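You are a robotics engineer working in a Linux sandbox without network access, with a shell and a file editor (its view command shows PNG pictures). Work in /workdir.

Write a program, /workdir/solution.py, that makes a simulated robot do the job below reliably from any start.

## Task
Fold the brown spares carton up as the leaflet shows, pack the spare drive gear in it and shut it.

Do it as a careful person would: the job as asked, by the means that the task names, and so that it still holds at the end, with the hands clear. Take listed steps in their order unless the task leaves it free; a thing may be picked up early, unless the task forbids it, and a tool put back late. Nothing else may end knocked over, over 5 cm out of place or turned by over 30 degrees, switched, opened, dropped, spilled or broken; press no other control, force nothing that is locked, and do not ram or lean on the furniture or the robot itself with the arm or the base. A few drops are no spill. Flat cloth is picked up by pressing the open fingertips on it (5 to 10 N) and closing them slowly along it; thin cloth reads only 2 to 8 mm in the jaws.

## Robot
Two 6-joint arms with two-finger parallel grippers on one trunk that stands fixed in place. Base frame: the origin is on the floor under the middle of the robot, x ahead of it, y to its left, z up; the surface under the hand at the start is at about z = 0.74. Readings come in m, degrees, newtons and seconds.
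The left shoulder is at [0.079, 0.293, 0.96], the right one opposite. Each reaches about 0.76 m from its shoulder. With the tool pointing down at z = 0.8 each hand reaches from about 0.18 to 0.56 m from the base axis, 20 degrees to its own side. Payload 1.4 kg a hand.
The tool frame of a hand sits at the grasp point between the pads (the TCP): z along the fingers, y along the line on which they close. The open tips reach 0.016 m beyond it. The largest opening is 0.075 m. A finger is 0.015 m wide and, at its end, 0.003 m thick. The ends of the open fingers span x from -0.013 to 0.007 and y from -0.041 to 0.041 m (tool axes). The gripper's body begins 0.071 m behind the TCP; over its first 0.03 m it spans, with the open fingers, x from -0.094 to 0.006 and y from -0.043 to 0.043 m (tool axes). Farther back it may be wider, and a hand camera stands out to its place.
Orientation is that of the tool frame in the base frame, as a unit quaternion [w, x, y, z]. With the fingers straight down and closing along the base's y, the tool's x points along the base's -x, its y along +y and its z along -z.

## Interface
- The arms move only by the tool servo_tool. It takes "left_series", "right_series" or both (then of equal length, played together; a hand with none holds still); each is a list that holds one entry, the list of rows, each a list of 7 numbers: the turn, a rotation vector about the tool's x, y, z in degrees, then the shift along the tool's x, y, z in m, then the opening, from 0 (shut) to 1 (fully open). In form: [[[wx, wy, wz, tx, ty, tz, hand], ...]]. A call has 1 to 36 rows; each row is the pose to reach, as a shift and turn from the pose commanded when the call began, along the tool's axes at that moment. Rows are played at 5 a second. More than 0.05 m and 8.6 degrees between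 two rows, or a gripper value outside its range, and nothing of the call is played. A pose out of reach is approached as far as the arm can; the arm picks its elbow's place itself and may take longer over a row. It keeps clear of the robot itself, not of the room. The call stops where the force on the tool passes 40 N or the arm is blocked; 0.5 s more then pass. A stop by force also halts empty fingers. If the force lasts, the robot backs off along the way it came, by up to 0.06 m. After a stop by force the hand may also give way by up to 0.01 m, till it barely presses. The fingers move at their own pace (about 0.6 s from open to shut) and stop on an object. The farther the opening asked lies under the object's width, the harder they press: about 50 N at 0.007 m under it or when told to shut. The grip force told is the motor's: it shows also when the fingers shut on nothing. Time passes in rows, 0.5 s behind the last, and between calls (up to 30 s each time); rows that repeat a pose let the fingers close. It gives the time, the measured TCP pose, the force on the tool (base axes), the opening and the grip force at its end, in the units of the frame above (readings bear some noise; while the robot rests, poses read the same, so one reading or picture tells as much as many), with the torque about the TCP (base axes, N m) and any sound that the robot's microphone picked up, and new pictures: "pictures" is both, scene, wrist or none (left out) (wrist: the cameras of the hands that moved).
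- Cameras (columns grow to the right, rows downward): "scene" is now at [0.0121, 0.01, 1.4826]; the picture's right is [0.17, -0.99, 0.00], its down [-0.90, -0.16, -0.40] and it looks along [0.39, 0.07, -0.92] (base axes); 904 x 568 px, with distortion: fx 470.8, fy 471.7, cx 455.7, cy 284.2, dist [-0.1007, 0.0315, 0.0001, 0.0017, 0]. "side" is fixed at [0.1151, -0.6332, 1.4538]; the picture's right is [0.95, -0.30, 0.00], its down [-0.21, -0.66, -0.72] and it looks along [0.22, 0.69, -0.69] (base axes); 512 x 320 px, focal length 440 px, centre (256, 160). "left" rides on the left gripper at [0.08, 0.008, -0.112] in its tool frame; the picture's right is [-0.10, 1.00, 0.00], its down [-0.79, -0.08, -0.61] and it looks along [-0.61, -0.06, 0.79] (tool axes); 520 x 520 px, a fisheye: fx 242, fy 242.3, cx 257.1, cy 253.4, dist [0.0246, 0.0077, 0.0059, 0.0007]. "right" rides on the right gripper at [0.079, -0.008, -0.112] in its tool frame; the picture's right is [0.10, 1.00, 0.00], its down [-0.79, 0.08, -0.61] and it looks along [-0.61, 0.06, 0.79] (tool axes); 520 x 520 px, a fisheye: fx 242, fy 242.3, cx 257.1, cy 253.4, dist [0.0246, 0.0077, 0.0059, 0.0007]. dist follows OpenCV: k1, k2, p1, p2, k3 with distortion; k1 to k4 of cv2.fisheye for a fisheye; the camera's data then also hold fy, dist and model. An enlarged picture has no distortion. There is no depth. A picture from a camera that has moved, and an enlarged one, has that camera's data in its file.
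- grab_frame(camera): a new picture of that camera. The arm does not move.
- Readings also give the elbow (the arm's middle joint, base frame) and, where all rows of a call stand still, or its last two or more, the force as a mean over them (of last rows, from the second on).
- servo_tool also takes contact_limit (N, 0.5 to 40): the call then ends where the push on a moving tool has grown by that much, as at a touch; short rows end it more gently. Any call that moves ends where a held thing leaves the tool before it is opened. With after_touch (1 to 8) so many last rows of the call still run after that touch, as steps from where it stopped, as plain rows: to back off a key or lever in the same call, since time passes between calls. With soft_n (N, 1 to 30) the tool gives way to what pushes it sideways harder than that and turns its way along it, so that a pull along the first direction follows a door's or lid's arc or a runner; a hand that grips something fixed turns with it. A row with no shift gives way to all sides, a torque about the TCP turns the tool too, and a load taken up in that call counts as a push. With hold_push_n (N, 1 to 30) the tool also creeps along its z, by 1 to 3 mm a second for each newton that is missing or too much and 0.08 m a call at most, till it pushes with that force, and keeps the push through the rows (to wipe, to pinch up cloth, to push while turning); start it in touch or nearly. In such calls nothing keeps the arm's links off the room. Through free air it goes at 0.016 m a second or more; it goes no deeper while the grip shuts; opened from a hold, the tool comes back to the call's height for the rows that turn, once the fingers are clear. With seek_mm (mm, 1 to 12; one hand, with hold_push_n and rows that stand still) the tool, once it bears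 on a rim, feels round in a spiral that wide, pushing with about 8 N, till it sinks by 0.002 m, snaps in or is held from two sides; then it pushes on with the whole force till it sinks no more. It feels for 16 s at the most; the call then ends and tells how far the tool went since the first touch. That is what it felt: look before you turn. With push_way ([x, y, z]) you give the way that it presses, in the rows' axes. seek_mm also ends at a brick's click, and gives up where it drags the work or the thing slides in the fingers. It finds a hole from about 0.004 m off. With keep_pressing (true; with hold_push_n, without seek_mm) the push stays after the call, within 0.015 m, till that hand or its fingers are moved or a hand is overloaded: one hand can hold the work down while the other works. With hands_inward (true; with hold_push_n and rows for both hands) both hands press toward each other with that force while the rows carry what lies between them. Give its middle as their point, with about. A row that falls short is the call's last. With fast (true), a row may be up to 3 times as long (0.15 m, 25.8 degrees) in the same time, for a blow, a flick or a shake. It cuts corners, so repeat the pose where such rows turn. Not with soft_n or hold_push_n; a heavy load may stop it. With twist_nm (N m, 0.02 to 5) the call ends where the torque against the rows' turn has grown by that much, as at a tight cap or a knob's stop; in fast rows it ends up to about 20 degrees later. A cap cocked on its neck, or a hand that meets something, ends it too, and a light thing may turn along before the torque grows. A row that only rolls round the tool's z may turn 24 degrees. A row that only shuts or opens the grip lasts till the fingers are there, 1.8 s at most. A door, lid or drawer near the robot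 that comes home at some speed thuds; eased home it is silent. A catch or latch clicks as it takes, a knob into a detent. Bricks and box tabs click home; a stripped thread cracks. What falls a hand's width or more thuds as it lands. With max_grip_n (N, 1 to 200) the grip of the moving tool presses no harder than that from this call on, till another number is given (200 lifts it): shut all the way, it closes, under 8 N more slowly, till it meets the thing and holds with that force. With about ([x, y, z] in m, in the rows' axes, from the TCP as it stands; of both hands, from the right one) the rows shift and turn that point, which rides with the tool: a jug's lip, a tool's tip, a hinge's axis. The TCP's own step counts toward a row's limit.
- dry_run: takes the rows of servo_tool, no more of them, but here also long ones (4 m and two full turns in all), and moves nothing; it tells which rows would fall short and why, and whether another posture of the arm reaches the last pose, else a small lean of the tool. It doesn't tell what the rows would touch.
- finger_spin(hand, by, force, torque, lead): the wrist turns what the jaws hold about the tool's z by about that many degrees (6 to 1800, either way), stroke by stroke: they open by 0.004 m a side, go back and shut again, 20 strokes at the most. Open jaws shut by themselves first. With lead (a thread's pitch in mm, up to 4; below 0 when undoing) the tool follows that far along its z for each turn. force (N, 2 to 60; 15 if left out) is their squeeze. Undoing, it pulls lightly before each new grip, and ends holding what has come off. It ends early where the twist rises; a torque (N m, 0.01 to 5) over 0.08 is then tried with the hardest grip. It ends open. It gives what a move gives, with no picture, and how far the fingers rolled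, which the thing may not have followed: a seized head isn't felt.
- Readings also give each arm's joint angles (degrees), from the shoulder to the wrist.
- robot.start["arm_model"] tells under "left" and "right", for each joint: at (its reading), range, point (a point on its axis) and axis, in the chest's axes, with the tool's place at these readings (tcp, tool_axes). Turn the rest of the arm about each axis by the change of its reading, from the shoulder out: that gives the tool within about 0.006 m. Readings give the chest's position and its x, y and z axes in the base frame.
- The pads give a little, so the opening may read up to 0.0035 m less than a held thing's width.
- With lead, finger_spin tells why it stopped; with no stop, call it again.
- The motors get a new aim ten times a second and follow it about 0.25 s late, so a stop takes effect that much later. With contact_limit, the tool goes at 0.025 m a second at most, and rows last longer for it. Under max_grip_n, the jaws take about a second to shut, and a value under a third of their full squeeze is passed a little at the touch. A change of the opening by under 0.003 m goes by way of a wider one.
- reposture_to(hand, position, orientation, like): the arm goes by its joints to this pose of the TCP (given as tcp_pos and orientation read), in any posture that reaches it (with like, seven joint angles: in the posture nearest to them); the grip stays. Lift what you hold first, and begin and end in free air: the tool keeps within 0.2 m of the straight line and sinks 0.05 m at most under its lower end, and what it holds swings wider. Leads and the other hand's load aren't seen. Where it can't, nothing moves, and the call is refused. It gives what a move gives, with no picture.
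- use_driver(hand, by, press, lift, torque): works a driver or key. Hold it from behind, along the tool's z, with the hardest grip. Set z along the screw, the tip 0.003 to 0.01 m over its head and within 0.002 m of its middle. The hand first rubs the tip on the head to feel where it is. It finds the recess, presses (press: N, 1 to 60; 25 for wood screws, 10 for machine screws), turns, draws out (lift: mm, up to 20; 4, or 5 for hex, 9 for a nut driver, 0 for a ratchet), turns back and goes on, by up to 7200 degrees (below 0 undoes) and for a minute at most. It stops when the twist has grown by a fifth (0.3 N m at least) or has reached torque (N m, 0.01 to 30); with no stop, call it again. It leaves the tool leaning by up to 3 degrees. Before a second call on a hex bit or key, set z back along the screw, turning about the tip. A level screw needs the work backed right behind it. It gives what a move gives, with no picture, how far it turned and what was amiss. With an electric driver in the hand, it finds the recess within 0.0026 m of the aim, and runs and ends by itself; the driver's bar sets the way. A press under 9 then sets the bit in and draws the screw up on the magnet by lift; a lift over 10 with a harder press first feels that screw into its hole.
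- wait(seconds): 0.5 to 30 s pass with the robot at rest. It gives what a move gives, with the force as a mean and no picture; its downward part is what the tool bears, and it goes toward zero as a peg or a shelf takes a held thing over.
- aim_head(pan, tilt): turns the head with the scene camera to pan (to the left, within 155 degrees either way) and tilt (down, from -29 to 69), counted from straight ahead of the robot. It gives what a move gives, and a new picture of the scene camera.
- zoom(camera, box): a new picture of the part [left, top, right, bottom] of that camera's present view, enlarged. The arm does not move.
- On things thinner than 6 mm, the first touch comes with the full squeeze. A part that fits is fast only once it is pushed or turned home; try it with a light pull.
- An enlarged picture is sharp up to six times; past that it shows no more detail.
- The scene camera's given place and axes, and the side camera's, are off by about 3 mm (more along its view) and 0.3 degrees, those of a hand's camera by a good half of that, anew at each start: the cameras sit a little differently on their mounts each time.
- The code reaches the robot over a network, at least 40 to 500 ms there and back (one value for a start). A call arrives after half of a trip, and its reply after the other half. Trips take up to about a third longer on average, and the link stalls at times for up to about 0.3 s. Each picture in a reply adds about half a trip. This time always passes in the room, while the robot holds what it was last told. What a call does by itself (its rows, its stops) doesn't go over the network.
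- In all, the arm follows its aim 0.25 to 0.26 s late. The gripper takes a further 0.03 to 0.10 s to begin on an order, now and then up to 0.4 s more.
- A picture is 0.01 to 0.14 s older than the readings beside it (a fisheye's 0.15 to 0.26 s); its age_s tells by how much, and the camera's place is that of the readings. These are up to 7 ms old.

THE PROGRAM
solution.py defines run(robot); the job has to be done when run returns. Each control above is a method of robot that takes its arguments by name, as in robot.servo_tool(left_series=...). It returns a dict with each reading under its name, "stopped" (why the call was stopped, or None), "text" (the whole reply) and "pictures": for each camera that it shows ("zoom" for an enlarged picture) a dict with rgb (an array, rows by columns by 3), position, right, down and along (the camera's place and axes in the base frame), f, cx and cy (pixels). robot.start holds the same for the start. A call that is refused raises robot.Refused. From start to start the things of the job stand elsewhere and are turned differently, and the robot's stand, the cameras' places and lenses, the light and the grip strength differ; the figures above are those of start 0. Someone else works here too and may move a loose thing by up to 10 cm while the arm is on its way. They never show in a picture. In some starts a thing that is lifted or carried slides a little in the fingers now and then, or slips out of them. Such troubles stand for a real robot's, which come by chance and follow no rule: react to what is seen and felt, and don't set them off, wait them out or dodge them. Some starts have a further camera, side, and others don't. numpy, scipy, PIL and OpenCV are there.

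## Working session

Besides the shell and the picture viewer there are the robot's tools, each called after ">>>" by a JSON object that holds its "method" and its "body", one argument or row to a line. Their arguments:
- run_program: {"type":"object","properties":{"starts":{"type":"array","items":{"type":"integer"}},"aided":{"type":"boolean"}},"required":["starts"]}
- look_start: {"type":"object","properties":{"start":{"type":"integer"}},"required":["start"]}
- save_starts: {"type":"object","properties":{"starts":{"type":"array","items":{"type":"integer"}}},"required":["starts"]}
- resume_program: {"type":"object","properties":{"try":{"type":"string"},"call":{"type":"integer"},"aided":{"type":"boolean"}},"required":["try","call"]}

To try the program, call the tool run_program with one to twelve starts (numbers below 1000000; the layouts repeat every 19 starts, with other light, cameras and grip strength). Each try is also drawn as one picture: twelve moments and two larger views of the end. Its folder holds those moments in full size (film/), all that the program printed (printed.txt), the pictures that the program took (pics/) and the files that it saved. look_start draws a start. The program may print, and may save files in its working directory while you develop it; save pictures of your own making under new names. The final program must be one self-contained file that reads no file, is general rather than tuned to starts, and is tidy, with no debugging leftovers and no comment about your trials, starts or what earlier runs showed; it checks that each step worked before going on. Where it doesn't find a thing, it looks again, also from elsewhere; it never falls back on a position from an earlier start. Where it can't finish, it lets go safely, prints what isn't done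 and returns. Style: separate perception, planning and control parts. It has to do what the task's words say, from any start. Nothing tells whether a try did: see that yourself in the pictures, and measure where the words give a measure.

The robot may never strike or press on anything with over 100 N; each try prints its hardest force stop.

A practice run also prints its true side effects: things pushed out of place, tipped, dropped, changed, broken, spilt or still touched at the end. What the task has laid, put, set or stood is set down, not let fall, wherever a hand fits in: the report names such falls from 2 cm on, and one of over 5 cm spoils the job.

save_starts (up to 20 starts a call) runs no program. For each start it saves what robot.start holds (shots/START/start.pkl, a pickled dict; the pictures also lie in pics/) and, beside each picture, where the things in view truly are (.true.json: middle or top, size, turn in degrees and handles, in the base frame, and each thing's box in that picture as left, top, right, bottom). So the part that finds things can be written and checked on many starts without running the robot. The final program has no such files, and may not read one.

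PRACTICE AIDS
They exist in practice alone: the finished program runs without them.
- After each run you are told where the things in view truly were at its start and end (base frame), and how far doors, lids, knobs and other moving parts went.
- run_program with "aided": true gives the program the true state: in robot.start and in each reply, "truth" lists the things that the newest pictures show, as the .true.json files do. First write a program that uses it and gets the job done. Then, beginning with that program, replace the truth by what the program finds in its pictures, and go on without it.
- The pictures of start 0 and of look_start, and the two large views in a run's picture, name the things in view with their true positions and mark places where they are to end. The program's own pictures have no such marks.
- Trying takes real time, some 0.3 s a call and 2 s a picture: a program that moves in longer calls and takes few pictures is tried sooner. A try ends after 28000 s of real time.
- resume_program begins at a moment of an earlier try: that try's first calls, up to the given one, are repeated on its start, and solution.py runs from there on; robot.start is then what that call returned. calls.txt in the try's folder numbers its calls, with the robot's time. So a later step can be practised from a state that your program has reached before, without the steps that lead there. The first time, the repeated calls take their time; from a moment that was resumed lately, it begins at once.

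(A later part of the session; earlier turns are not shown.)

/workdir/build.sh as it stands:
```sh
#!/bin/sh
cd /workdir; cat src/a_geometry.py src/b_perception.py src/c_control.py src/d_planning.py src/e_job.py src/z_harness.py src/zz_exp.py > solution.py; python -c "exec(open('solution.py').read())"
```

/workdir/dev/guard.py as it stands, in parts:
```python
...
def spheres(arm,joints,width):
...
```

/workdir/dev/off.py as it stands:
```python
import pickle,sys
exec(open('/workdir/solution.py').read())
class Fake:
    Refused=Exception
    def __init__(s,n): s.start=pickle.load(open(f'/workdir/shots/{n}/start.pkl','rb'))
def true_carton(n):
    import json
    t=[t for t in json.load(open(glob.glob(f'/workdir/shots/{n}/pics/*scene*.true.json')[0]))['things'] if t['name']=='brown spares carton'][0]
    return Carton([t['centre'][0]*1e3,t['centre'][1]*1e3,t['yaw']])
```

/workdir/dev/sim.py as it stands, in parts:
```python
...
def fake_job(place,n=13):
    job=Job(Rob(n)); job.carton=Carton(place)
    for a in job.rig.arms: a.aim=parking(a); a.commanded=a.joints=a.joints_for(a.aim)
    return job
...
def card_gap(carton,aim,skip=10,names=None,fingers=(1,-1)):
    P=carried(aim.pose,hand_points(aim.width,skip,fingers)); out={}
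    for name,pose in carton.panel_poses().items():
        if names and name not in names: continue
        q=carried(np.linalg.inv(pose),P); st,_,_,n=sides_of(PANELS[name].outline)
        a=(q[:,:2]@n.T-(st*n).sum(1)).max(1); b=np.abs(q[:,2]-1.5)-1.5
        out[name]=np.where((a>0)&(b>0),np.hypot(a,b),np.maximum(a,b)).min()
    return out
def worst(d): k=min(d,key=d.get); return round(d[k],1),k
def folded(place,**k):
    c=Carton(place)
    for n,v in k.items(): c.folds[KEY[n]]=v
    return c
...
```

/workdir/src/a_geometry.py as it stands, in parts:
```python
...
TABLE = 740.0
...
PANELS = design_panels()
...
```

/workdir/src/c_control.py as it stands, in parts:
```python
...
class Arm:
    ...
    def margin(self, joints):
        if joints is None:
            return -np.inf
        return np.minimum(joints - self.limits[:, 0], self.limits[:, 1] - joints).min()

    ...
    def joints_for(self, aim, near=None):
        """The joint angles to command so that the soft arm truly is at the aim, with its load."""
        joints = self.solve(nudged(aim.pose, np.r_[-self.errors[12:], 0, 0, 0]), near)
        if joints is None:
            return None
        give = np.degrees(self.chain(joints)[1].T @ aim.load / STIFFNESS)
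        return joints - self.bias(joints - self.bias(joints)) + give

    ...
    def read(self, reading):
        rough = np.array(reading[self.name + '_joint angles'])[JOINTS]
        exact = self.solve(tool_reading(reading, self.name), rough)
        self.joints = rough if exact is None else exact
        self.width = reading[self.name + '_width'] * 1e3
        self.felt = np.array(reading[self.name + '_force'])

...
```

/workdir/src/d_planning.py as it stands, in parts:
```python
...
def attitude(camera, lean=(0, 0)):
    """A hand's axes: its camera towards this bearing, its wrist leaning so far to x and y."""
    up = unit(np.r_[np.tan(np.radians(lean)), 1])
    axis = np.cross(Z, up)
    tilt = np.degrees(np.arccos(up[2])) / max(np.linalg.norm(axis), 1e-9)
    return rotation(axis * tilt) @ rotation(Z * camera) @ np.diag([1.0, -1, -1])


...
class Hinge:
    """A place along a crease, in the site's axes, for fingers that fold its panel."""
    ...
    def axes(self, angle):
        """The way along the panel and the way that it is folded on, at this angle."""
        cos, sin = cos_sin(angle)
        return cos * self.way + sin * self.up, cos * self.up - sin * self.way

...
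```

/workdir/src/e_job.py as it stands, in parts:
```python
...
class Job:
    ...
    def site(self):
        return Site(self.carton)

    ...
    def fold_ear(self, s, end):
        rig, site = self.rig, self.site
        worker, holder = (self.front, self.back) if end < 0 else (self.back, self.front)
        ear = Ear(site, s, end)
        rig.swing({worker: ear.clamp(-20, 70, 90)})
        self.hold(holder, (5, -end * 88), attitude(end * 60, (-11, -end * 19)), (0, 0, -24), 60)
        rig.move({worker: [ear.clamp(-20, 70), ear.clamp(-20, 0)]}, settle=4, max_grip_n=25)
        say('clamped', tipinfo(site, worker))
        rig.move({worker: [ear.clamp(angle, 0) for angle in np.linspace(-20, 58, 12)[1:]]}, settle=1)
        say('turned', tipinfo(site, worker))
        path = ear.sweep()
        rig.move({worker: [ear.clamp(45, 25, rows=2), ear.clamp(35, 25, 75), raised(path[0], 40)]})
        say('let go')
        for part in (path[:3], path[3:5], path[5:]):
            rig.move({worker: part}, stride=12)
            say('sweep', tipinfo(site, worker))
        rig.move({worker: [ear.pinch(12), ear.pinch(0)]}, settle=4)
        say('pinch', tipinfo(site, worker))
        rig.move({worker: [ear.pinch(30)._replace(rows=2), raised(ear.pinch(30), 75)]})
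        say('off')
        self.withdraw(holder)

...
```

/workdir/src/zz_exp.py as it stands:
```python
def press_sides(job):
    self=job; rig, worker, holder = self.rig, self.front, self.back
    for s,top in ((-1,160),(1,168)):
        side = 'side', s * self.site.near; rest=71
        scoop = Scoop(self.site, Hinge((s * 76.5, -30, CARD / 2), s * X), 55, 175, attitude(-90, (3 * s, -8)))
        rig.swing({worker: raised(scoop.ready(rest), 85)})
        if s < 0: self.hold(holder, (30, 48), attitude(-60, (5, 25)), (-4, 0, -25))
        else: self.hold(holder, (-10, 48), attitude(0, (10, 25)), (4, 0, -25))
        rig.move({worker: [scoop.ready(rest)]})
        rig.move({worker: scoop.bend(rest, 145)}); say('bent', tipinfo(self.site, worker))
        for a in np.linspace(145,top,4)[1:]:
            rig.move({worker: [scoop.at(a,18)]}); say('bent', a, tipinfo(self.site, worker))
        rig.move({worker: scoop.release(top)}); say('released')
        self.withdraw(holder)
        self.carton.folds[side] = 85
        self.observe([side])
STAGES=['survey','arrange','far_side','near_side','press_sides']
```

View /workdir/pics/leaf.png

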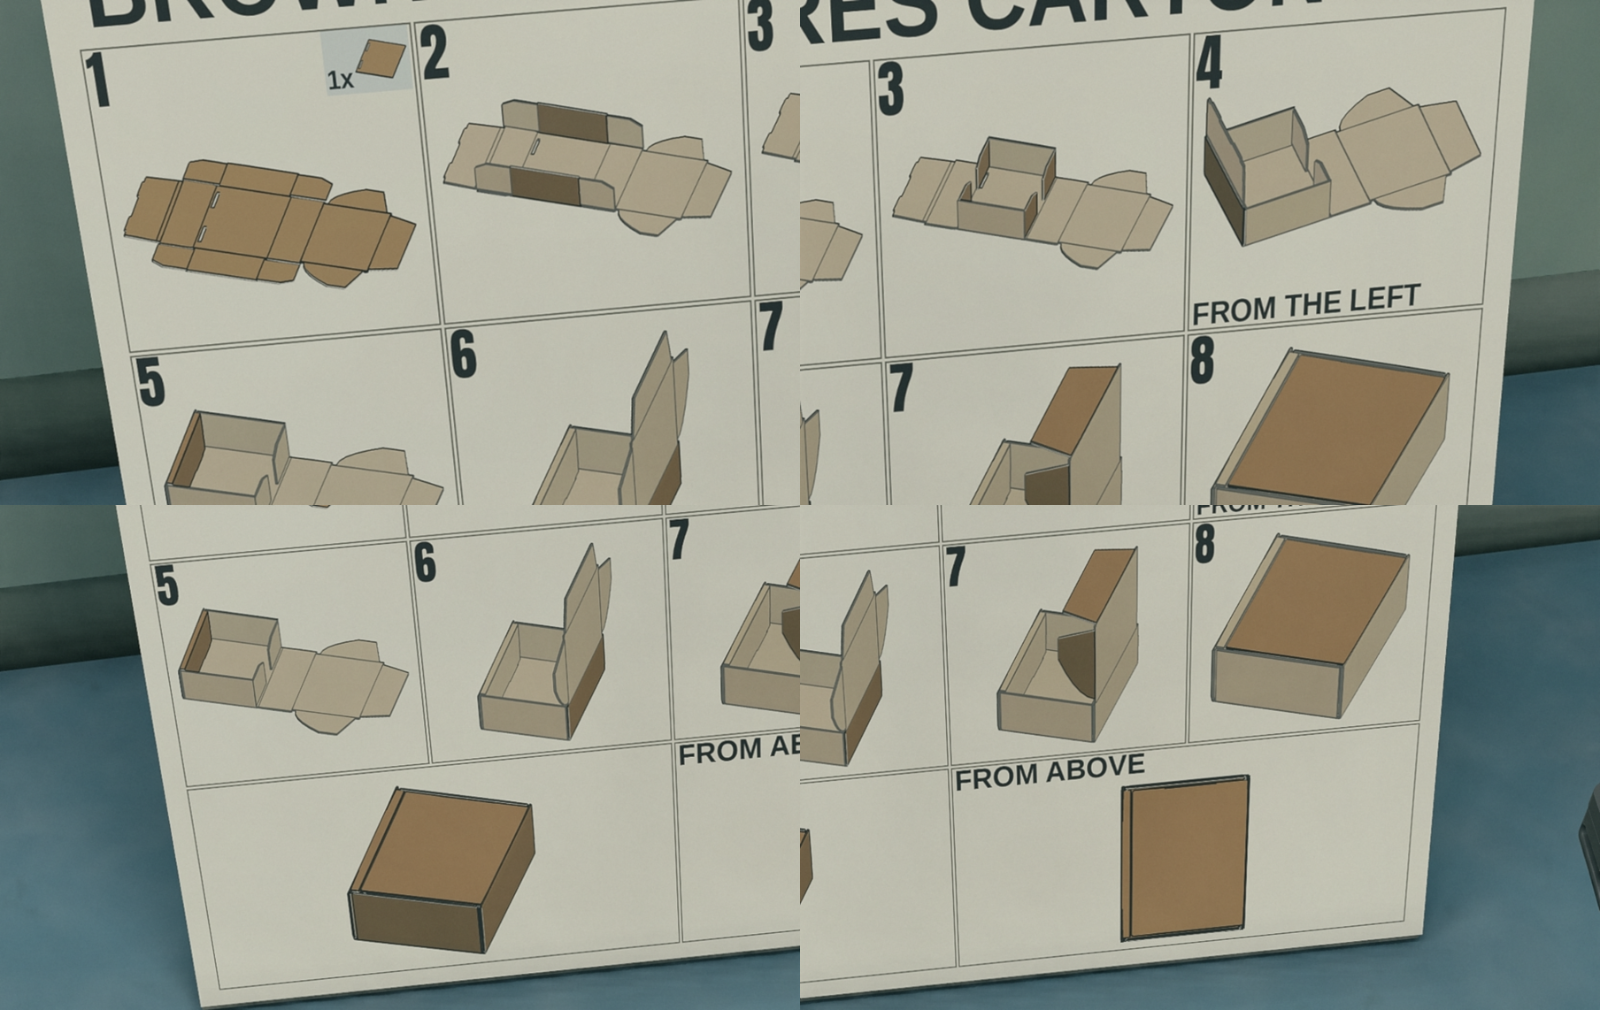

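```bash
cd /workdir; cat dev/sim.py; cat dev/t9.py; cat mont.py; ls runs | tail -8; cat shots/13/pics/*scene.true.json | head -c 5000
```

```text
exec(open('/workdir/dev/off.py').read()); exec(open('/workdir/dev/guard.py').read())
EXTRA=np.array([-1.2,-2.7,-3.,2.5,9.4,23.5,-17.5,0.,8.])
def fplay(self,rows,aims,**kw):
    tr={a:a.playable(t) for a,t in rows.items()}; n=max(map(len,tr.values())); worst=(999,); body=999; far=0; mg=(99,)
    for i in range(n):
        J={a:(tr[a][min(i,len(tr[a])-1)][0],tr[a][min(i,len(tr[a])-1)][2]) if a in tr else (a.commanded,a.aim.width) for a in self.arms}
        worst=min(worst,gap(self.left,*J[self.left],self.right,*J[self.right],EXTRA,True))
        for a in tr:
            S=spheres(a,*J[a]); S=S[S[:,4]<5]; body=min(body,(S[:,0]-S[:,3]).min()); far=max(far,(S[:,0]+S[:,3]-np.maximum(S[:,2]-TABLE,0)*.25).max())
            m=np.minimum(J[a][0]-a.limits[:,0],a.limits[:,1]-J[a][0]); m[2]=min(m[2],J[a][0][2]-25); mg=min(mg,(m.min(),a.name[0]+str(m.argmin()+1)))
    for a in tr: a.commanded=a.joints=tr[a][-1][0]; a.width=tr[a][-1][2]
    for a,aim in aims.items(): a.aim=aim
    fr=[f for f in traceback.extract_stack() if f.name not in('fplay','move','swing','<module>')][-1]
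    flag='!!' if worst[0]<20 or body<165 or mg[0]<8 else '  '
    if flag=='!!' or VERB: print(f'{flag} {fr.name}:{fr.lineno} rows {n} gap {worst[0]:.0f}{worst[1:]} body {body:.0f} far {far:.0f} margin {mg[0]:.0f} {mg[1]}')
VERB=True
Rig.play=fplay
Rig.feel_for=lambda self,aims:self.move({a:[m] for a,m in aims.items()})
def say(*a): pass
class Rob(Fake):
    def __getattr__(s,k): return lambda **kw:None
def fake_job(place,n=13):
    job=Job(Rob(n)); job.carton=Carton(place)
    for a in job.rig.arms: a.aim=parking(a); a.commanded=a.joints=a.joints_for(a.aim)
    return job
def hand_points(width,skip=0,fingers=(1,-1)):
    P=[]
    for h in np.arange(skip,87,3.):
        x0=-5.5-.93*min(h,80); th=np.interp(h,(0,27,73,87),(3,8,26,26))
        xs=np.linspace(x0,6.5,int((6.5-x0)/4)+2); ts=np.linspace(0,th,int(th/4)+2)
        for s in fingers:
            P+=[(x,s*(width/2+t),TIP-h) for x in xs for t in (0,th)]+[(x,s*(width/2+t),TIP-h) for x in (x0,6.5) for t in ts]
    P+=[(x,y,z) for x in np.arange(-94,7,5) for y in np.arange(-43,44,4.3) for z in (-71,)]+[(x,y,z) for x in (-94,6) for y in np.arange(-43,44,4.3) for z in (-80,-90,-101)]
    P+=[(x,y,z) for x in np.arange(-94,7,5) for y in (-43,43) for z in (-80,-90,-101)]+[(x,y,z) for x in (20,35,50,65,80,95) for y in (-20,0,20) for z in (-98,-130) if x>60 or y==0]
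    return np.array(P)
def card_gap(carton,aim,skip=10,names=None,fingers=(1,-1)):
    P=carried(aim.pose,hand_points(aim.width,skip,fingers)); out={}
    for name,pose in carton.panel_poses().items():
        if names and name not in names: continue
        q=carried(np.linalg.inv(pose),P); st,_,_,n=sides_of(PANELS[name].outline)
        a=(q[:,:2]@n.T-(st*n).sum(1)).max(1); b=np.abs(q[:,2]-1.5)-1.5
        out[name]=np.where((a>0)&(b>0),np.hypot(a,b),np.maximum(a,b)).min()
    return out
def worst(d): k=min(d,key=d.get); return round(d[k],1),k
def folded(place,**k):
    c=Carton(place)
    for n,v in k.items(): c.folds[KEY[n]]=v
    return c
def arms_gap(job,wa,W,ha,Hd):
    jw,jh=W.joints_for(wa),Hd.joints_for(ha)
    if W.margin(jw)<0 or Hd.margin(jh)<0: return -99
    return gap(W,jw,wa.width,Hd,jh,ha.width,EXTRA)
Job.observe=lambda self,*a,**k:self.park()
def _ff(self,aims): self.move({a:[m] for a,m in aims.items()}); return {a:a.felt[2]-4 for a in aims}
Rig.feel_for=_ff
exec(open('/workdir/dev/sim.py').read())
def tipinfo(*a): pass
VERB=False
job=fake_job([354,0,178])
job.front_ears(); job.crease_front(); job.front_wall()
import sys,cv2,glob,numpy as np
# mont.py run pattern cols width [from to step]
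run=sorted(glob.glob(f'/workdir/runs/{sys.argv[1]}*'))[0]; fs=sorted(glob.glob(f'{run}/pics/*{sys.argv[2]}*.png')) if sys.argv[2]!='film' else sorted(glob.glob(run+'/film/*.png'))
cols,W=int(sys.argv[3]),int(sys.argv[4])
if len(sys.argv)>5:
    a=sys.argv[5]
    fs=[fs[int(i)] for i in a.split(',')] if ',' in a else eval(f'fs[{a}]')
ims=[]
for f in fs:
    im=cv2.imread(f); im=cv2.resize(im,(W,int(W*im.shape[0]/im.shape[1])),interpolation=cv2.INTER_AREA); im=np.clip(255*(im/255.)**.8,0,255).astype('uint8')
    cv2.putText(im,f.split('/')[-1][:-4],(4,16),0,.5,(0,0,255),1); ims.append(im)
H=max(i.shape[0] for i in ims); ims=[np.pad(i,((0,H-i.shape[0]),(0,0),(0,0))) for i in ims]
while len(ims)%cols: ims.append(ims[0]*0)
cv2.imwrite('/workdir/pics/m.png',np.vstack([np.hstack(ims[i:i+cols]) for i in range(0,len(ims),cols)]))
029_start8
030_start13
031_start13
031_start8
032_start13
033_start13
034_start13
035_start13
{"time_s": 0.0, "things": [{"name": "brown spares carton", "centre": [0.319, -0.048, 0.741], "size": [0.153, 0.123, 0.003], "yaw": -177.0, "tilt": 0, "foot_top_z": [0.74, 0.743], "box": [512, 290, 608, 402]}, {"name": "spare drive gear", "centre": [0.301, 0.349, 0.759], "size": [0.059, 0.059, 0.038], "yaw": 88.0, "tilt": 0, "foot_top_z": [0.74, 0.778], "box": [309, 259, 346, 293]}, {"name": "brown spares carton inside", "top": [0.319, -0.05, 0.743], "size": [0.126, 0.086], "yaw": -177.0}, {"name": "brown spares carton right side", "centre": [0.215, -0.054, 0.741], "moves": "turns", "axis": [-0.05, 1.0, 0.0], "pivot": [0.243, -0.052, 0.741], "now": -0.0, "shut_open": [90.0, 0.0], "box": [506, 378, 590, 436]}, {"name": "brown spares carton back wall", "centre": [0.323, -0.137, 0.741], "moves": "turns", "axis": [-1.0, -0.05, 0.0], "pivot": [0.322, -0.11, 0.741], "now":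 -0.0, "shut_open": [90.0, 0.0], "box": [592, 310, 640, 411]}, {"name": "brown spares carton right back ear", "centre": [0.22, -0.141, 0.741], "handles": [[0.225, -0.163, 0.741]], "moves": "turns", "axis": [-1.0, -0.05, 0.0], "pivot": [0.217, -0.112, 0.741], "now": 0.0, "shut_open": [90.0, 0.0], "box": [583, 401, 629, 443]}, {"name": "brown spares carton front wall", "centre": [0.314, 0.041, 0.741], "moves": "turns", "axis": [1.0, 0.05, 0.0], "pivot": [0.316, 0.013, 0.741], "now": -0.0, "shut_open": [90.0, 0.0], "box": [476, 281, 534, 378]}, {"name": "brown spares carton right front ear", "centre": [0.211, 0.034, 0.741], "handles": [[0.214, 0.057, 0.741]], "moves": "turns", "axis": [1.0, 0.05, 0.0], "pivot": [0.211, 0.005, 0.741], "now": -0.0, "shut_open": [90.0, 0.0], "box": [468, 369, 514, 410]}, {"name": "brown spares carton wall top", "centre": [0.313, 0.072, 0.741], "moves": "turns", "axis": [1.0, 0.05, 0.0], "pivot": [0.313, 0.068, 0.741], "now": -0.0, "shut_open": [90.0, 0.0], "box": [473, 282, 501, 367]}, {"name": "brown spares carton inner wall", "centre": [0.311, 0.102, 0.741], "handles": [[0.31, 0.121, 0.741]], "moves": "turns", "axis": [1.0, 0.05, 0.0], "pivot": [0.313, 0.075, 0.741], "now": -0.0, "shut_open": [90.0, 0.0], "box": [441, 275, 497, 366]}, {"name": "brown spares carton left side", "centre": [0.423, -0.043, 0.741], "moves": "turns", "axis": [0.05, -1.0, 0.0], "pivot": [0.395, -0.044, 0.741], "now": -0.0, "shut_open": [90.0, 0.0], "box": [536, 262, 608, 309]}, {"name": "brown spares carton lid", "centre": [0.328, -0.221, 0.741], "moves": "turns", "axis": [-1.0, -0.05, 0.0], "pivot": [0.325, -0.165, 0.741], "now": -0.0, "shut_open": [90.0, 0.0], "box": [628, 325, 711, 430]}, {"name": "brown spares carton left back ear", "centre": [0.427, -0.13, 0.741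], "handles": [[0.418, -0.153, 0.741]], "moves": "turns", "axis": [-1.0, -0.05, 0.0], "pivot": [0.427, -0.101, 0.741], "now": 0.0, "shut_open": [90.0, 0.0], "box": [607, 297, 632, 314]}, {"name": "brown spares carton right lid wing", "centre": [0.236, -0.229, 0.741], "handles": [[0.218, -0.243, 0.741]], "moves": "turns", "axis": [-0.05, 1.0, 0.0], "pivot": [0.256, -0.225, 0.741], "now": 0.0, "shut_open": [90.0, 0.0], "box": [631, 407, 699, 456]}, {"name": "brown spares carton left front ear", "centre": [0.418, 0.045, 0.741], "handles": [[0.406, 0.067, 0.741]], "moves": "turns", "axis": [1.0, 0.05, 0.0], "pivot": [0.421, 0.015, 0.741], "now": -0.0, "shut_open": [90.0, 0.0], "box": [502, 258, 543, 290]}, {"name": "brown spares carton left lid wing", "centre": [0.42, -0.219, 0.741], "handles": [[0.439, -0.232, 0.741]], "moves": "turns", "axis": [0.05, -1.0, 0.0], "pivot": [0.4, -0.218, 0.741], "now": 0.0, "shut_open": [90.0, 0.0], "box": [659, 304, 706, 338]}]}
```

```bash
cd /workdir; sed -i "s/^STAGES=.*/STAGES=['survey','arrange','far_side','near_side','press_sides','front_ears','back_ears','crease_front','front_wall']/" src/zz_exp.py
sed -i "s/ear.clamp(-20, 70, 90)/ear.clamp(-6, 60, 90)/; s/\[ear.clamp(-20, 70), ear.clamp(-20, 0)\]/[ear.clamp(-6, 60), ear.clamp(-6, 0)]/; s/np.linspace(-20, 58, 12)/np.linspace(-6, 58, 10)/" src/e_job.py; ./build.sh; cat dev/off.py; python dev/t9.py
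```

```text
import pickle,sys
exec(open('/workdir/solution.py').read())
class Fake:
    Refused=Exception
    def __init__(s,n): s.start=pickle.load(open(f'/workdir/shots/{n}/start.pkl','rb'))
def true_carton(n):
    import json
    t=[t for t in json.load(open(glob.glob(f'/workdir/shots/{n}/pics/*scene*.true.json')[0]))['things'] if t['name']=='brown spares carton'][0]
    return Carton([t['centre'][0]*1e3,t['centre'][1]*1e3,t['yaw']])
```

>>> {"method": "resume_program", "body": {
  "try": "035_start13",
  "call": 104,
  "aided": true
}}

```text
start 13: the program ran to its end; ended at 457 s after 85 calls; force stops 0; side effects: spares carton is still touched; spares carton inner is still touched; spares carton right back ear is still touched; spares carton left back ear is still touched; picture: runs/036_start13/film.png
truly, at the start (base frame, m): brown spares carton middle [0.319, -0.048, 0.741], turned -177.0 degrees; spare drive gear middle [0.301, 0.349, 0.759], turned 88.0 degrees; brown spares carton inside top [0.319, -0.05, 0.743], turned -177.0 degrees; brown spares carton right side middle [0.215, -0.054, 0.741], turned to -0.0 degrees (shut 90.0, open 0.0); brown spares carton back wall middle [0.323, -0.137, 0.741], turned to -0.0 degrees (shut 90.0, open 0.0); brown spares carton right back ear middle [0.22, -0.141, 0.741], turned to 0.0 degrees (shut 90.0, open 0.0); brown spares carton front wall middle [0.314, 0.041, 0.741], turned to -0.0 degrees (shut 90.0, open 0.0); brown spares carton right front ear middle [0.211, 0.034, 0.741], turned to -0.0 degrees (shut 90.0, open 0.0); brown spares carton wall top middle [0.313, 0.072, 0.741], turned to -0.0 degrees (shut 90.0, open 0.0); brown spares carton inner wall middle [0.311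, 0.102, 0.741], turned to -0.0 degrees (shut 90.0, open 0.0); brown spares carton left side middle [0.423, -0.043, 0.741], turned to -0.0 degrees (shut 90.0, open 0.0); brown spares carton lid middle [0.328, -0.221, 0.741], turned to -0.0 degrees (shut 90.0, open 0.0); brown spares carton left back ear middle [0.427, -0.13, 0.741], turned to 0.0 degrees (shut 90.0, open 0.0); brown spares carton right lid wing middle [0.236, -0.229, 0.741], turned to 0.0 degrees (shut 90.0, open 0.0); brown spares carton left front ear middle [0.418, 0.045, 0.741], turned to -0.0 degrees (shut 90.0, open 0.0); brown spares carton left lid wing middle [0.42, -0.219, 0.741], turned to 0.0 degrees (shut 90.0, open 0.0)
truly, at the end (base frame, m): brown spares carton middle [0.364, -0.041, 0.742], turned 180.0 degrees; spare drive gear middle [0.301, 0.349, 0.759], turned 88.0 degrees; brown spares carton inside top [0.364, -0.043, 0.743], turned 180.0 degrees; brown spares carton inner wall middle [0.364, 0.057, 0.823], turned to 7.4 degrees (shut 90.0, open 0.0); brown spares carton wall top middle [0.364, 0.046, 0.794], turned to -0.1 degrees (shut 90.0, open 0.0); brown spares carton front wall middle [0.364, 0.033, 0.767], turned to 63.7 degrees (shut 90.0, open 0.0); brown spares carton right front ear middle [0.309, 0.014, 0.776], turned to 96.0 degrees (shut 90.0, open 0.0); brown spares carton left front ear middle [0.423, 0.013, 0.778], turned to 97.0 degrees (shut 90.0, open 0.0); brown spares carton right side middle [0.28, -0.041, 0.768], turned to 74.4 degrees (shut 90.0, open 0.0); brown spares carton left back ear middle [0.426, -0.086, 0.776], turned to 117.6 degrees (shut 90.0, open 0.0); brown spares carton right back ear middle [0.308, -0.097, 0.776], turned to 93.9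 degrees (shut 90.0, open 0.0); brown spares carton left side middle [0.45, -0.041, 0.768], turned to 69.9 degrees (shut 90.0, open 0.0); brown spares carton back wall middle [0.364, -0.13, 0.741], turned to 0.1 degrees (shut 90.0, open 0.0); brown spares carton lid middle [0.364, -0.214, 0.742], turned to -0.0 degrees (shut 90.0, open 0.0); brown spares carton right lid wing middle [0.272, -0.217, 0.742], turned to 0.1 degrees (shut 90.0, open 0.0); brown spares carton left lid wing middle [0.456, -0.217, 0.742], turned to 0.1 degrees (shut 90.0, open 0.0)
truly, parts that move: brown spares carton right side turns from 90 (shut) to 0 (open) degrees: -0 at the start, -0 to 145.1 on the way, 74.4 at the end; brown spares carton back wall turns from 90 (shut) to 0 (open) degrees: -0 at the start, -1.3 to 4.4 on the way, 0.1 at the end; brown spares carton right back ear turns from 90 (shut) to 0 (open) degrees: 0 at the start, -22.8 to 172 on the way, 93.9 at the end; brown spares carton front wall turns from 90 (shut) to 0 (open) degrees: -0 at the start, -11 to 88.1 on the way, 63.7 at the end; brown spares carton right front ear turns from 90 (shut) to 0 (open) degrees: -0 at the start, -22.9 to 172 on the way, 96 at the end; brown spares carton wall top turns from 90 (shut) to 0 (open) degrees: -0 at the start, -0.8 to 9.8 on the way, -0.1 at the end; brown spares carton inner wall turns from 90 (shut) to 0 (open) degrees: -0 at the start, -0 to 41.6 on the way, 7.4 at the end; brown spares carton left side turns from 90 (shut) to 0 (open) degrees: -0 at the start, -0 to 143.5 on the way, 69.9 at the end
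[39.1 81.1 30.1] off [0.7 1.2 0.1] F [3.  2.8 4.3] w 2.5 | RBE=59 RS=90 @=(366, -3, 741, 178, 0)
[147] let go | RBE=27 RS=83 BW=-1 @=(366, -3, 742, 178, 0)
[148] sweep tip [58.3 84.5 30.5] off [ 4.4 -1.3 -0.2] F [5.5 3.4 1.2] w 32.3 | RBE=70 RS=92 BW=0
[149] sweep tip [47.5 68.8 34.6] off [ 6.2  1.9 -1.7] F [5.2 3.4 1. ] w 44.8 | RBE=101 FW=1 BW=-1 @=(366, -3, 743, 178, 1)
[150] sweep tip [62.7 30.7 35.5] off [ 5.3  0.2 -1. ] F [1.  2.6 0.1] w 30.0 | RBE=152 RS=75 FW=0 BW=0 @=(366, -3, 742, 178, 0)
[151] pinch tip [70.  30.1 36.2] off [-0.4  0.   0.2] F [1.1 1.4 1.3] w 8.2 | RBE=172 RS=89
[152] off | RBE=94 RS=78 BW=-1 @=(366, -3, 742, 178, 1)
  cpu 0.5
[154] CHECKPOINT after back_ears call 154 | LFE=95 RFE=94 LBE=94 RBE=94 LS=76 RS=78 WT=1 IW=1 @=(366, -3, 742, 178, 0)
[156] seen [354.1  -2.5 178.5] {} |
   touch left -2.8 4.6
[162] shut 52.1 | RFE=93 WT=-1 @=(366, 1, 742, 178, 0)
[163] tilted 49.4 | WT=2 IW=33
[166] seen [352.4  -2.1 178.6] {'inner wall': 11} | WT=0 IW=11 @=(364, -2, 742, 178, 0)
   touch left -0.1 6.9
[171] shut 54.699999999999996 | @=(364, 1, 742, 178, 0)
[172] tilted 49.2 | WT=4 IW=42
[175] seen [350.5  -2.1 178.5] {'inner wall': 16} | WT=0 IW=16 @=(362, -2, 742, 178, 0)
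  cpu 0.6
[176] CHECKPOINT after crease_front call 176 | LFE=95 RFE=93 LBE=94 RBE=94 LS=76 RS=78 IW=16 @=(362, -2, 742, 178, 0)
[181] curl tip [  14.7 -148.1   38.9] off [-0.2  4.7  2. ] F [-4.7 -1.1 -3.5] w 70.3 | FW=13 WT=7 IW=27 @=(363, -2, 741, 178, 0)
[182] curl tip [   3.9 -109.7   78.5] off [-1.1  3.  -0.5] F [-2.8 -2.4 -2.5] w 70.3 | FW=44 WT=10 IW=33
[183] curl tip [   6.9 -100.8   52.7] off [1.9 1.  1.1] F [ 0.  -4.4  3.3] w 70.3 | FW=53 WT=4 IW=20
[184] curl tip [  14.1 -101.8    9.2] off [-0.4 -8.6 -6.3] F [ 0.5 -5.5  3.2] w 70.5 | FW=28 WT=2 IW=21
[185] uncurled | FW=24 WT=1 IW=18
[186] stand tip [   5.4 -109.5   25.4] off [0.2 3.3 4. ] F [-1.  -0.2 -1.8] w 70.1 | FW=32
[187] stand tip [ 15.8 -91.8  44.7] off [ 0.9 -0.1  1.6] F [-2.6 -3.  -2.8] w 70.5 | FW=58
[188] stand tip [ 16.4 -65.2  47.9] off [1.5 0.7 1.6] F [ 0.6 -2.8  1.7] w 70.3 | FW=88
  NOTE 189 stopped in row 4 (left hand): the held thing left the tool; the commanded pose is now the measured one ['stopped in row 4 (left hand): the held thing left the tool; the commanded pose is now the measured one']
[189] FAILED Trouble('a move was cut short') ['run:1314', 'front_wall:1237', 'move:647', 'play:1300', 'play:639'] | LFE=103 RFE=104 LBE=117 RBE=94 LS=70 RS=74 FW=64 IW=7 @=(364, -41, 742, 180, 0)
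```

```bash
cd /workdir; head -48 runs/036_start13/printed.txt | cut -c1-220; python mont.py 036 film 3 620 6,7,8,9,10,11
```

```text
resumed /workdir/state/255.1_0.282_-0.442.pkl [ 0.   0.1  0.  -0.1 -0.1  0.1  0. ]
[108] clamped tip [ -86.4 -104.4   31.6] off [ 0.5 -0.8  1.6] F [-1.2  1.9  3. ] w 2.5 | LFE=-6 RFE=-8 LBE=-5 RBE=-8 LS=89 RS=83 @=(367, 1, 741, 179, 0)
[109] turned tip [-40.1 -86.7  31.6] off [ 1.5 -1.4  1.6] F [ 5.7 -3.1  5.3] w 2.5 | LFE=57 LS=90
[110] let go | LFE=27 LS=82
[111] sweep tip [-57.  -87.1  31.6] off [-2.9 -1.1  0.8] F [-6.2 -2.4 -0.4] w 31.7 | LFE=35 LS=100 FW=-6 WT=1 IW=1 BW=2 @=(367, 1, 744, 179, 2)
[112] sweep tip [-52.4 -82.6  35.7] off [-10.9 -14.7   0.2] F [-2.1 -8.5  0.5] w 45.4 | LFE=40 LBE=-6 LS=105 RS=86 FW=-11 WT=2 IW=2 BW=4 @=(366, 1, 746, 179, 4)
[113] sweep tip [-61.3 -75.5  34.4] off [ -3.8 -42.1  -1.8] F [  3.7 -19.9   8.9] w 30.0 | LFE=46 LS=99 RS=83 FW=-8 WT=3 BW=2 @=(368, -2, 744, 178, 2)
[114] pinch tip [-72.3 -39.8  36.1] off [-0.2 -9.1  0.2] F [ 2.5 -6.1  1.8] w 5.1 | LFE=172 LS=90 FW=-1 WT=1 IW=1 BW=3 @=(368, -2, 745, 178, 3)
[115] off | LFE=96 LS=80 RS=82 FW=0 BW=0 @=(368, -2, 742, 178, 0)
[120] clamped tip [  84.4 -102.6   32.3] off [-2.5  1.   2.4] F [-2.3  2.8  0.4] w 2.5 | LFE=95 RFE=-7 RS=89 @=(367, -1, 741, 178, 0)
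[121] turned tip [ 38.4 -83.6  31.9] off [-3.1  1.6  1.9] F [-0.9 -1.   7.7] w 2.5 | RFE=57
[122] let go | RFE=26 RS=83
[123] sweep tip [ 55.4 -87.1  30.9] off [ 1.8 -1.3 -0. ] F [ 4.8 -2.3  1.2] w 32.5 | RFE=42 RS=97 FW=-4 BW=2 @=(367, -1, 743, 178, 2)
[124] sweep tip [ 53.  -85.4  32.4] off [ 11.8 -16.6  -3.3] F [  4.  -12.1   7.5] w 45.4 | RFE=43 RS=100 FW=-8 WT=4 IW=2 @=(367, -1, 744, 178, 2)
[125] sweep tip [ 64.  -40.1  33.3] off [ 6.8 -8.7 -3.1] F [ 1.7 -3.3  0.7] w 30.2 | RFE=146 RS=78 FW=0 WT=1 IW=1 BW=1 @=(367, -3, 742, 178, 1)
[126] pinch tip [ 80.5 -31.7  35.5] off [-1.2 -1.6 -0.4] F [-0.1 -1.3  0.4] w 6.7 | RFE=172 RS=88 BW=0 @=(367, -3, 742, 178, 0)
[127] off | RFE=94 RS=74 @=(367, -3, 741, 178, 0)
  cpu 0.4
[129] CHECKPOINT after front_ears call 129 | LFE=95 RFE=94 LBE=-6 RBE=-8 LS=80 RS=74 WT=1 IW=1 @=(367, -3, 742, 178, 0)
[133] clamped tip [-85.1 104.2  28.4] off [ 1.7  0.5 -1.6] F [-1.1 -0.7  0.6] w 2.5 | LBE=-7 LS=89
[134] turned tip [-37.4  80.8  29.8] off [ 0.9  0.9 -0.2] F [-1.6 -0.5 -0.9] w 2.5 | LBE=57 LS=90
[135] let go | LBE=26 LS=83 BW=-1
[136] sweep tip [-57.4  82.8  31.1] off [-3.7 -2.9  0.4] F [-6.3  0.5 -2.3] w 32.7 | LBE=63 LS=92 FW=1 @=(366, -3, 743, 178, 1)
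[137] sweep tip [-48.1  69.5  35.7] off [-7.   2.6 -0.7] F [3.3 5.  0.8] w 45.2 | LBE=96 FW=2 @=(366, -3, 744, 178, 2)
[138] sweep tip [-66.1  30.8  39. ] off [-8.   0.1  2.4] F [3.6 3.1 0.2] w 28.7 | LBE=153 LS=70 FW=1 @=(366, -3, 742, 178, 1)
[139] pinch tip [-80.8  30.8  37.9] off [1.5 0.8 2. ] F [1.7 1.1 2.1] w 8.0 | LBE=172 LS=88 FW=0 BW=0 @=(366, -3, 741, 178, 0)
[140] off | LBE=95 LS=76 BW=-1 @=(366, -3, 742, 178, 0)
[145] clamped tip [ 86.  103.6  31.1] off [-1.   0.1  1.1] F [-0.3 -0.5  1. ] w 2.5 | LBE=94 RBE=-5 RS=89 BW=0
[146] turned tip [39.1 81.1 30.1] off [0.7 1.2 0.1] F [3.  2.8 4.3] w 2.5 | RBE=59 RS=90 @=(366, -3, 741, 178, 0)
[147] let go | RBE=27 RS=83 BW=-1 @=(366, -3, 742, 178, 0)
[148] sweep tip [58.3 84.5 30.5] off [ 4.4 -1.3 -0.2] F [5.5 3.4 1.2] w 32.3 | RBE=70 RS=92 BW=0
[149] sweep tip [47.5 68.8 34.6] off [ 6.2  1.9 -1.7] F [5.2 3.4 1. ] w 44.8 | RBE=101 FW=1 BW=-1 @=(366, -3, 743, 178, 1)
[150] sweep tip [62.7 30.7 35.5] off [ 5.3  0.2 -1. ] F [1.  2.6 0.1] w 30.0 | RBE=152 RS=75 FW=0 BW=0 @=(366, -3, 742, 178, 0)
[151] pinch tip [70.  30.1 36.2] off [-0.4  0.   0.2] F [1.1 1.4 1.3] w 8.2 | RBE=172 RS=89
[152] off | RBE=94 RS=78 BW=-1 @=(366, -3, 742, 178, 1)
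  cpu 0.5
[154] CHECKPOINT after back_ears call 154 | LFE=95 RFE=94 LBE=94 RBE=94 LS=76 RS=78 WT=1 IW=1 @=(366, -3, 742, 178, 0)
[156] seen [354.1  -2.5 178.5] {} |
   touch left -2.8 4.6
[162] shut 52.1 | RFE=93 WT=-1 @=(366, 1, 742, 178, 0)
[163] tilted 49.4 | WT=2 IW=33
[166] seen [352.4  -2.1 178.6] {'inner wall': 11} | WT=0 IW=11 @=(364, -2, 742, 178, 0)
   touch left -0.1 6.9
[171] shut 54.699999999999996 | @=(364, 1, 742, 178, 0)
[172] tilted 49.2 | WT=4 IW=42
[175] seen [350.5  -2.1 178.5] {'inner wall': 16} | WT=0 IW=16 @=(362, -2, 742, 178, 0)
  cpu 0.6
[176] CHECKPOINT after crease_front call 176 | LFE=95 RFE=93 LBE=94 RBE=94 LS=76 RS=78 IW=16 @=(362, -2, 742, 178, 0)
```

View /workdir/pics/m.png

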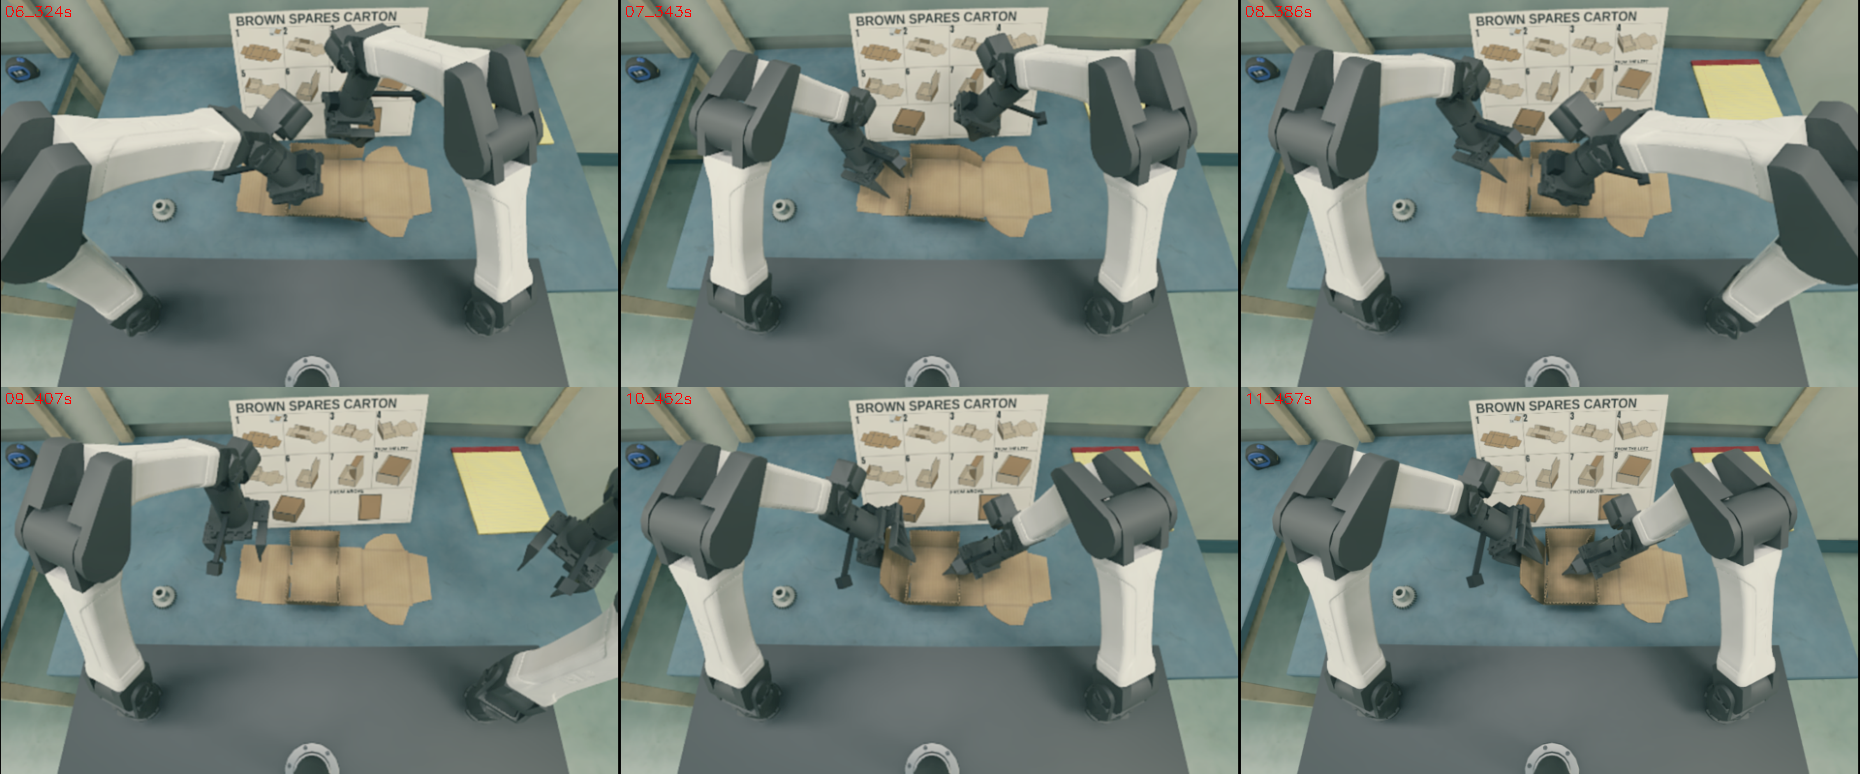

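```bash
cd /workdir; cat > dev/t11.py <<'E'
exec(open('/workdir/dev/sim.py').read())
import itertools
job=fake_job([348,0,180]); site=job.site; W=job.back
def clamp(s,angle,flip,lean,radius,height,width=3):
    h=Hinge((s*76.5,58.2,0),Y,-s*X); along=h.axes(angle)[0]
    b=np.degrees(np.arctan2(along[1],along[0]))+180*flip
    return site.aim(h.point+along*radius+Z*height,attitude(b,np.degrees(np.arctan(np.tan(np.radians(lean))*along[:2]))),width)
for s,flip,lean,rad,hh,angs in ((-1,0,10,46,34,(-6,45,90,130,145,155,160)),(-1,0,20,46,34,(-6,45,90,130,145,155,160)),(-1,0,28,46,34,(-6,45,90,130,145,155,160)),(1,0,10,46,34,(-6,30,58,65)),(1,0,0,46,34,(-6,30,58,65)),(1,1,0,44,34,(10,20,27,60,90,130,150,160)),(1,1,-15,44,34,(10,20,27,60,90,130,150,160)),(1,1,10,44,34,(10,20,27,60,90,130,150,160))):
    print(s,flip,lean)
    for a in angs:
        aim=clamp(s,a,flip,lean,rad,hh); j=W.joints_for(aim)
        c=folded([348,0,180],LS=90,RS=90,LFE=85,RFE=85,**({'LBE':a} if s<0 else {'RBE':a,'LBE':85}))
        g=card_gap(c,aim,0,[n for n in PANELS if n!=('back ear',s)])
        if j is None: print('  ',a,'none'); continue
        S=spheres(W,j,3); S=S[S[:,4]<5]
        print('  ',a,'margin',round(W.margin(j)),np.round(j),worst(g),'body',round((S[:,0]-S[:,3]).min()),'far',round((S[:,0]+S[:,3]-np.maximum(S[:,2]-TABLE,0)*.25).max()))
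print(W.limits.T)
E
python dev/t11.py
```

```text
-1 0 10
   -6 margin 44 [ 30.  42.  90.  44.  81. -66.] (np.float64(13.8), ('side', -1)) body 378 far 439
   45 margin 54 [ 33.  38.  98.  34.  88. -12.] (np.float64(14.3), ('side', -1)) body 310 far 436
   90 margin 51 [36. 39. 96. 37. 96. 35.] (np.float64(17.1), ('side', -1)) body 262 far 423
   130 margin 41 [ 37.  44.  87.  47. 100.  77.] (np.float64(8.8), ('side', -1)) body 290 far 436
   145 margin 26 [ 37.  46.  83.  51. 100.  92.] (np.float64(4.5), ('side', -1)) body 316 far 437
   155 margin 16 [ 37.  48.  80.  54. 100. 102.] (np.float64(0.6), ('side', -1)) body 337 far 437
   160 margin 11 [ 37.  48.  79.  56. 100. 107.] (np.float64(-0.2), ('side', -1)) body 348 far 436
-1 0 20
   -6 margin 49 [ 26.  39.  95.  38.  71. -69.] (np.float64(19.5), ('side', -1)) body 380 far 442
   45 margin 64 [ 32.  30. 111.  19.  85. -13.] (np.float64(20.4), ('side', -1)) body 296 far 419
   90 margin 64 [ 39.  33. 107.  24. 102.  37.] (np.float64(24.2), ('side', -1)) body 244 far 400
   130 margin 37 [ 42.  42.  90.  45. 110.  81.] (np.float64(14.0), ('side', -1)) body 276 far 417
   145 margin 21 [ 42.  47.  81.  54. 110.  97.] (np.float64(8.1), ('side', -1)) body 306 far 422
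   155 margin 11 [ 41.  50.  75.  61. 109. 107.] (np.float64(3.6), ('side', -1)) body 329 far 425
   160 margin 6 [ 41.  52.  72.  64. 109. 112.] (np.float64(1.1), ('side', -1)) body 342 far 427
-1 0 28
   -6 margin 47 [ 22.  38.  99.  35.  63. -71.] (np.float64(25.6), ('side', -1)) body 382 far 444
   45 margin 53 [ 31.  26. 122.   5.  83. -13.] (np.float64(25.9), ('side', -1)) body 287 far 405
   90 margin 60 [ 41.  29. 115.  14. 108.  38.] (np.float64(29.2), ('side', -1)) body 231 far 381
   130 margin 34 [ 45.  42.  91.  44. 118.  84.] (np.float64(17.6), ('side', -1)) body 266 far 402
   145 margin 17 [ 45.  49.  78.  58. 118. 101.] (np.float64(10.6), ('side', -1)) body 298 far 411
   155 margin 6 [ 44.  54.  69.  67. 116. 112.] (np.float64(5.6), ('side', -1)) body 324 far 417
   160 margin 1 [ 44.  57.  64.  71. 115. 117.] (np.float64(3.2), ('side', -1)) body 338 far 419
1 0 10
   -6 margin 46 [ 46.  19. 129.  25.  84. -38.] (np.float64(13.8), ('side', 1)) body 222 far 281
   30 margin 42 [ 44.  23. 123.  32.  80. -76.] (np.float64(13.8), ('side', 1)) body 222 far 332
   58 margin 14 [  44.   26.  117.   39.   80. -104.] (np.float64(14.7), ('side', 1)) body 224 far 379
   65 margin 7 [  44.   27.  116.   41.   81. -111.] (np.float64(14.7), ('side', 1)) body 226 far 386
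1 0 0
   -6 margin 54 [ 49.  25. 121.  34.  90. -35.] (np.float64(10.5), ('side', 1)) body 223 far 285
   30 margin 47 [ 49.  25. 120.  34.  90. -71.] (np.float64(10.5), ('side', 1)) body 215 far 320
   58 margin 19 [ 49.  25. 120.  34.  90. -99.] (np.float64(11.1), ('side', 1)) body 212 far 361
   65 margin 12 [  49.   26.  120.   34.   90. -106.] (np.float64(11.6), ('side', 1)) body 213 far 367
1 1 0
   10 margin 4 [ 34.  18. 132.  30.  90. 114.] (np.float64(31.0), 'back wall') body 237 far 303
   20 margin 15 [ 33.  20. 129.  31.  90. 103.] (np.float64(31.0), 'back wall') body 232 far 322
   27 margin 22 [ 33.  22. 126.  32.  90.  96.] (np.float64(31.0), 'back wall') body 228 far 334
   60 margin 51 [ 34.  30. 112.  37.  90.  64.] (np.float64(31.0), 'back wall') body 217 far 374
   90 margin 46 [ 39.  36. 102.  42.  90.  39.] (np.float64(21.7), ('back ear', -1)) body 216 far 378
   130 margin 43 [47. 41. 94. 45. 90.  7.] (np.float64(21.9), ('side', 1)) body 229 far 365
   150 margin 43 [51. 41. 94. 45. 90. -9.] (np.float64(9.9), ('side', 1)) body 241 far 339
   160 margin 43 [ 53.  40.  95.  45.  90. -17.] (np.float64(3.4), ('side', 1)) body 247 far 322
1 1 -15
   10 margin -5 [ 42.  22. 124.  42. 103. 123.] (np.float64(29.5), ('side', 1)) body 233 far 294
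   20 margin 6 [ 41.  22. 123.  40. 104. 112.] (np.float64(29.3), ('side', 1)) body 223 far 309
   27 margin 13 [ 41.  23. 122.  39. 105. 105.] (np.float64(29.3), ('side', 1)) body 216 far 319
   60 margin 47 [ 41.  25. 118.  31. 104.  71.] (np.float64(30.7), 'back wall') body 194 far 348
   90 margin 60 [ 43.  28. 115.  26. 100.  42.] (np.float64(27.1), ('back ear', -1)) body 190 far 349
   130 margin 62 [ 48.  29. 113.  23.  92.   8.] (np.float64(19.6), ('side', 1)) body 209 far 342
   150 margin 62 [ 50.  29. 113.  23.  87.  -9.] (np.float64(8.9), ('side', 1)) body 227 far 322
   160 margin 62 [ 51.  29. 113.  23.  85. -18.] (np.float64(2.7), ('side', 1)) body 238 far 309
1 1 10
   10 margin 9 [ 29.  17. 136.  23.  81. 109.] (np.float64(30.8), 'back wall') body 239 far 308
   20 margin 20 [ 28.  21. 131.  27.  80.  98.] (np.float64(30.8), 'back wall') body 238 far 329
   27 margin 27 [ 28.  23. 127.  30.  80.  91.] (np.float64(30.8), 'back wall') body 237 far 343
   60 margin 45 [ 31.  35. 108.  43.  81.  60.] (np.float64(30.8), 'back wall') body 233 far 388
   90 margin 35 [37. 43. 92. 53. 84. 36.] (np.float64(19.4), ('back ear', -1)) body 235 far 393
   130 margin 28 [47. 50. 80. 60. 89.  6.] (np.float64(21.0), ('side', 1)) body 244 far 378
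   150 margin 28 [52. 50. 81. 60. 91. -8.] (np.float64(9.6), ('side', 1)) body 250 far 348
   160 margin 29 [ 54.  49.  82.  59.  93. -15.] (np.float64(3.2), ('side', 1)) body 252 far 329
[[-148.  -88.    2.  -88.    2. -118.]
 [ 173.  118.  175.   88.  178.  118.]]
```

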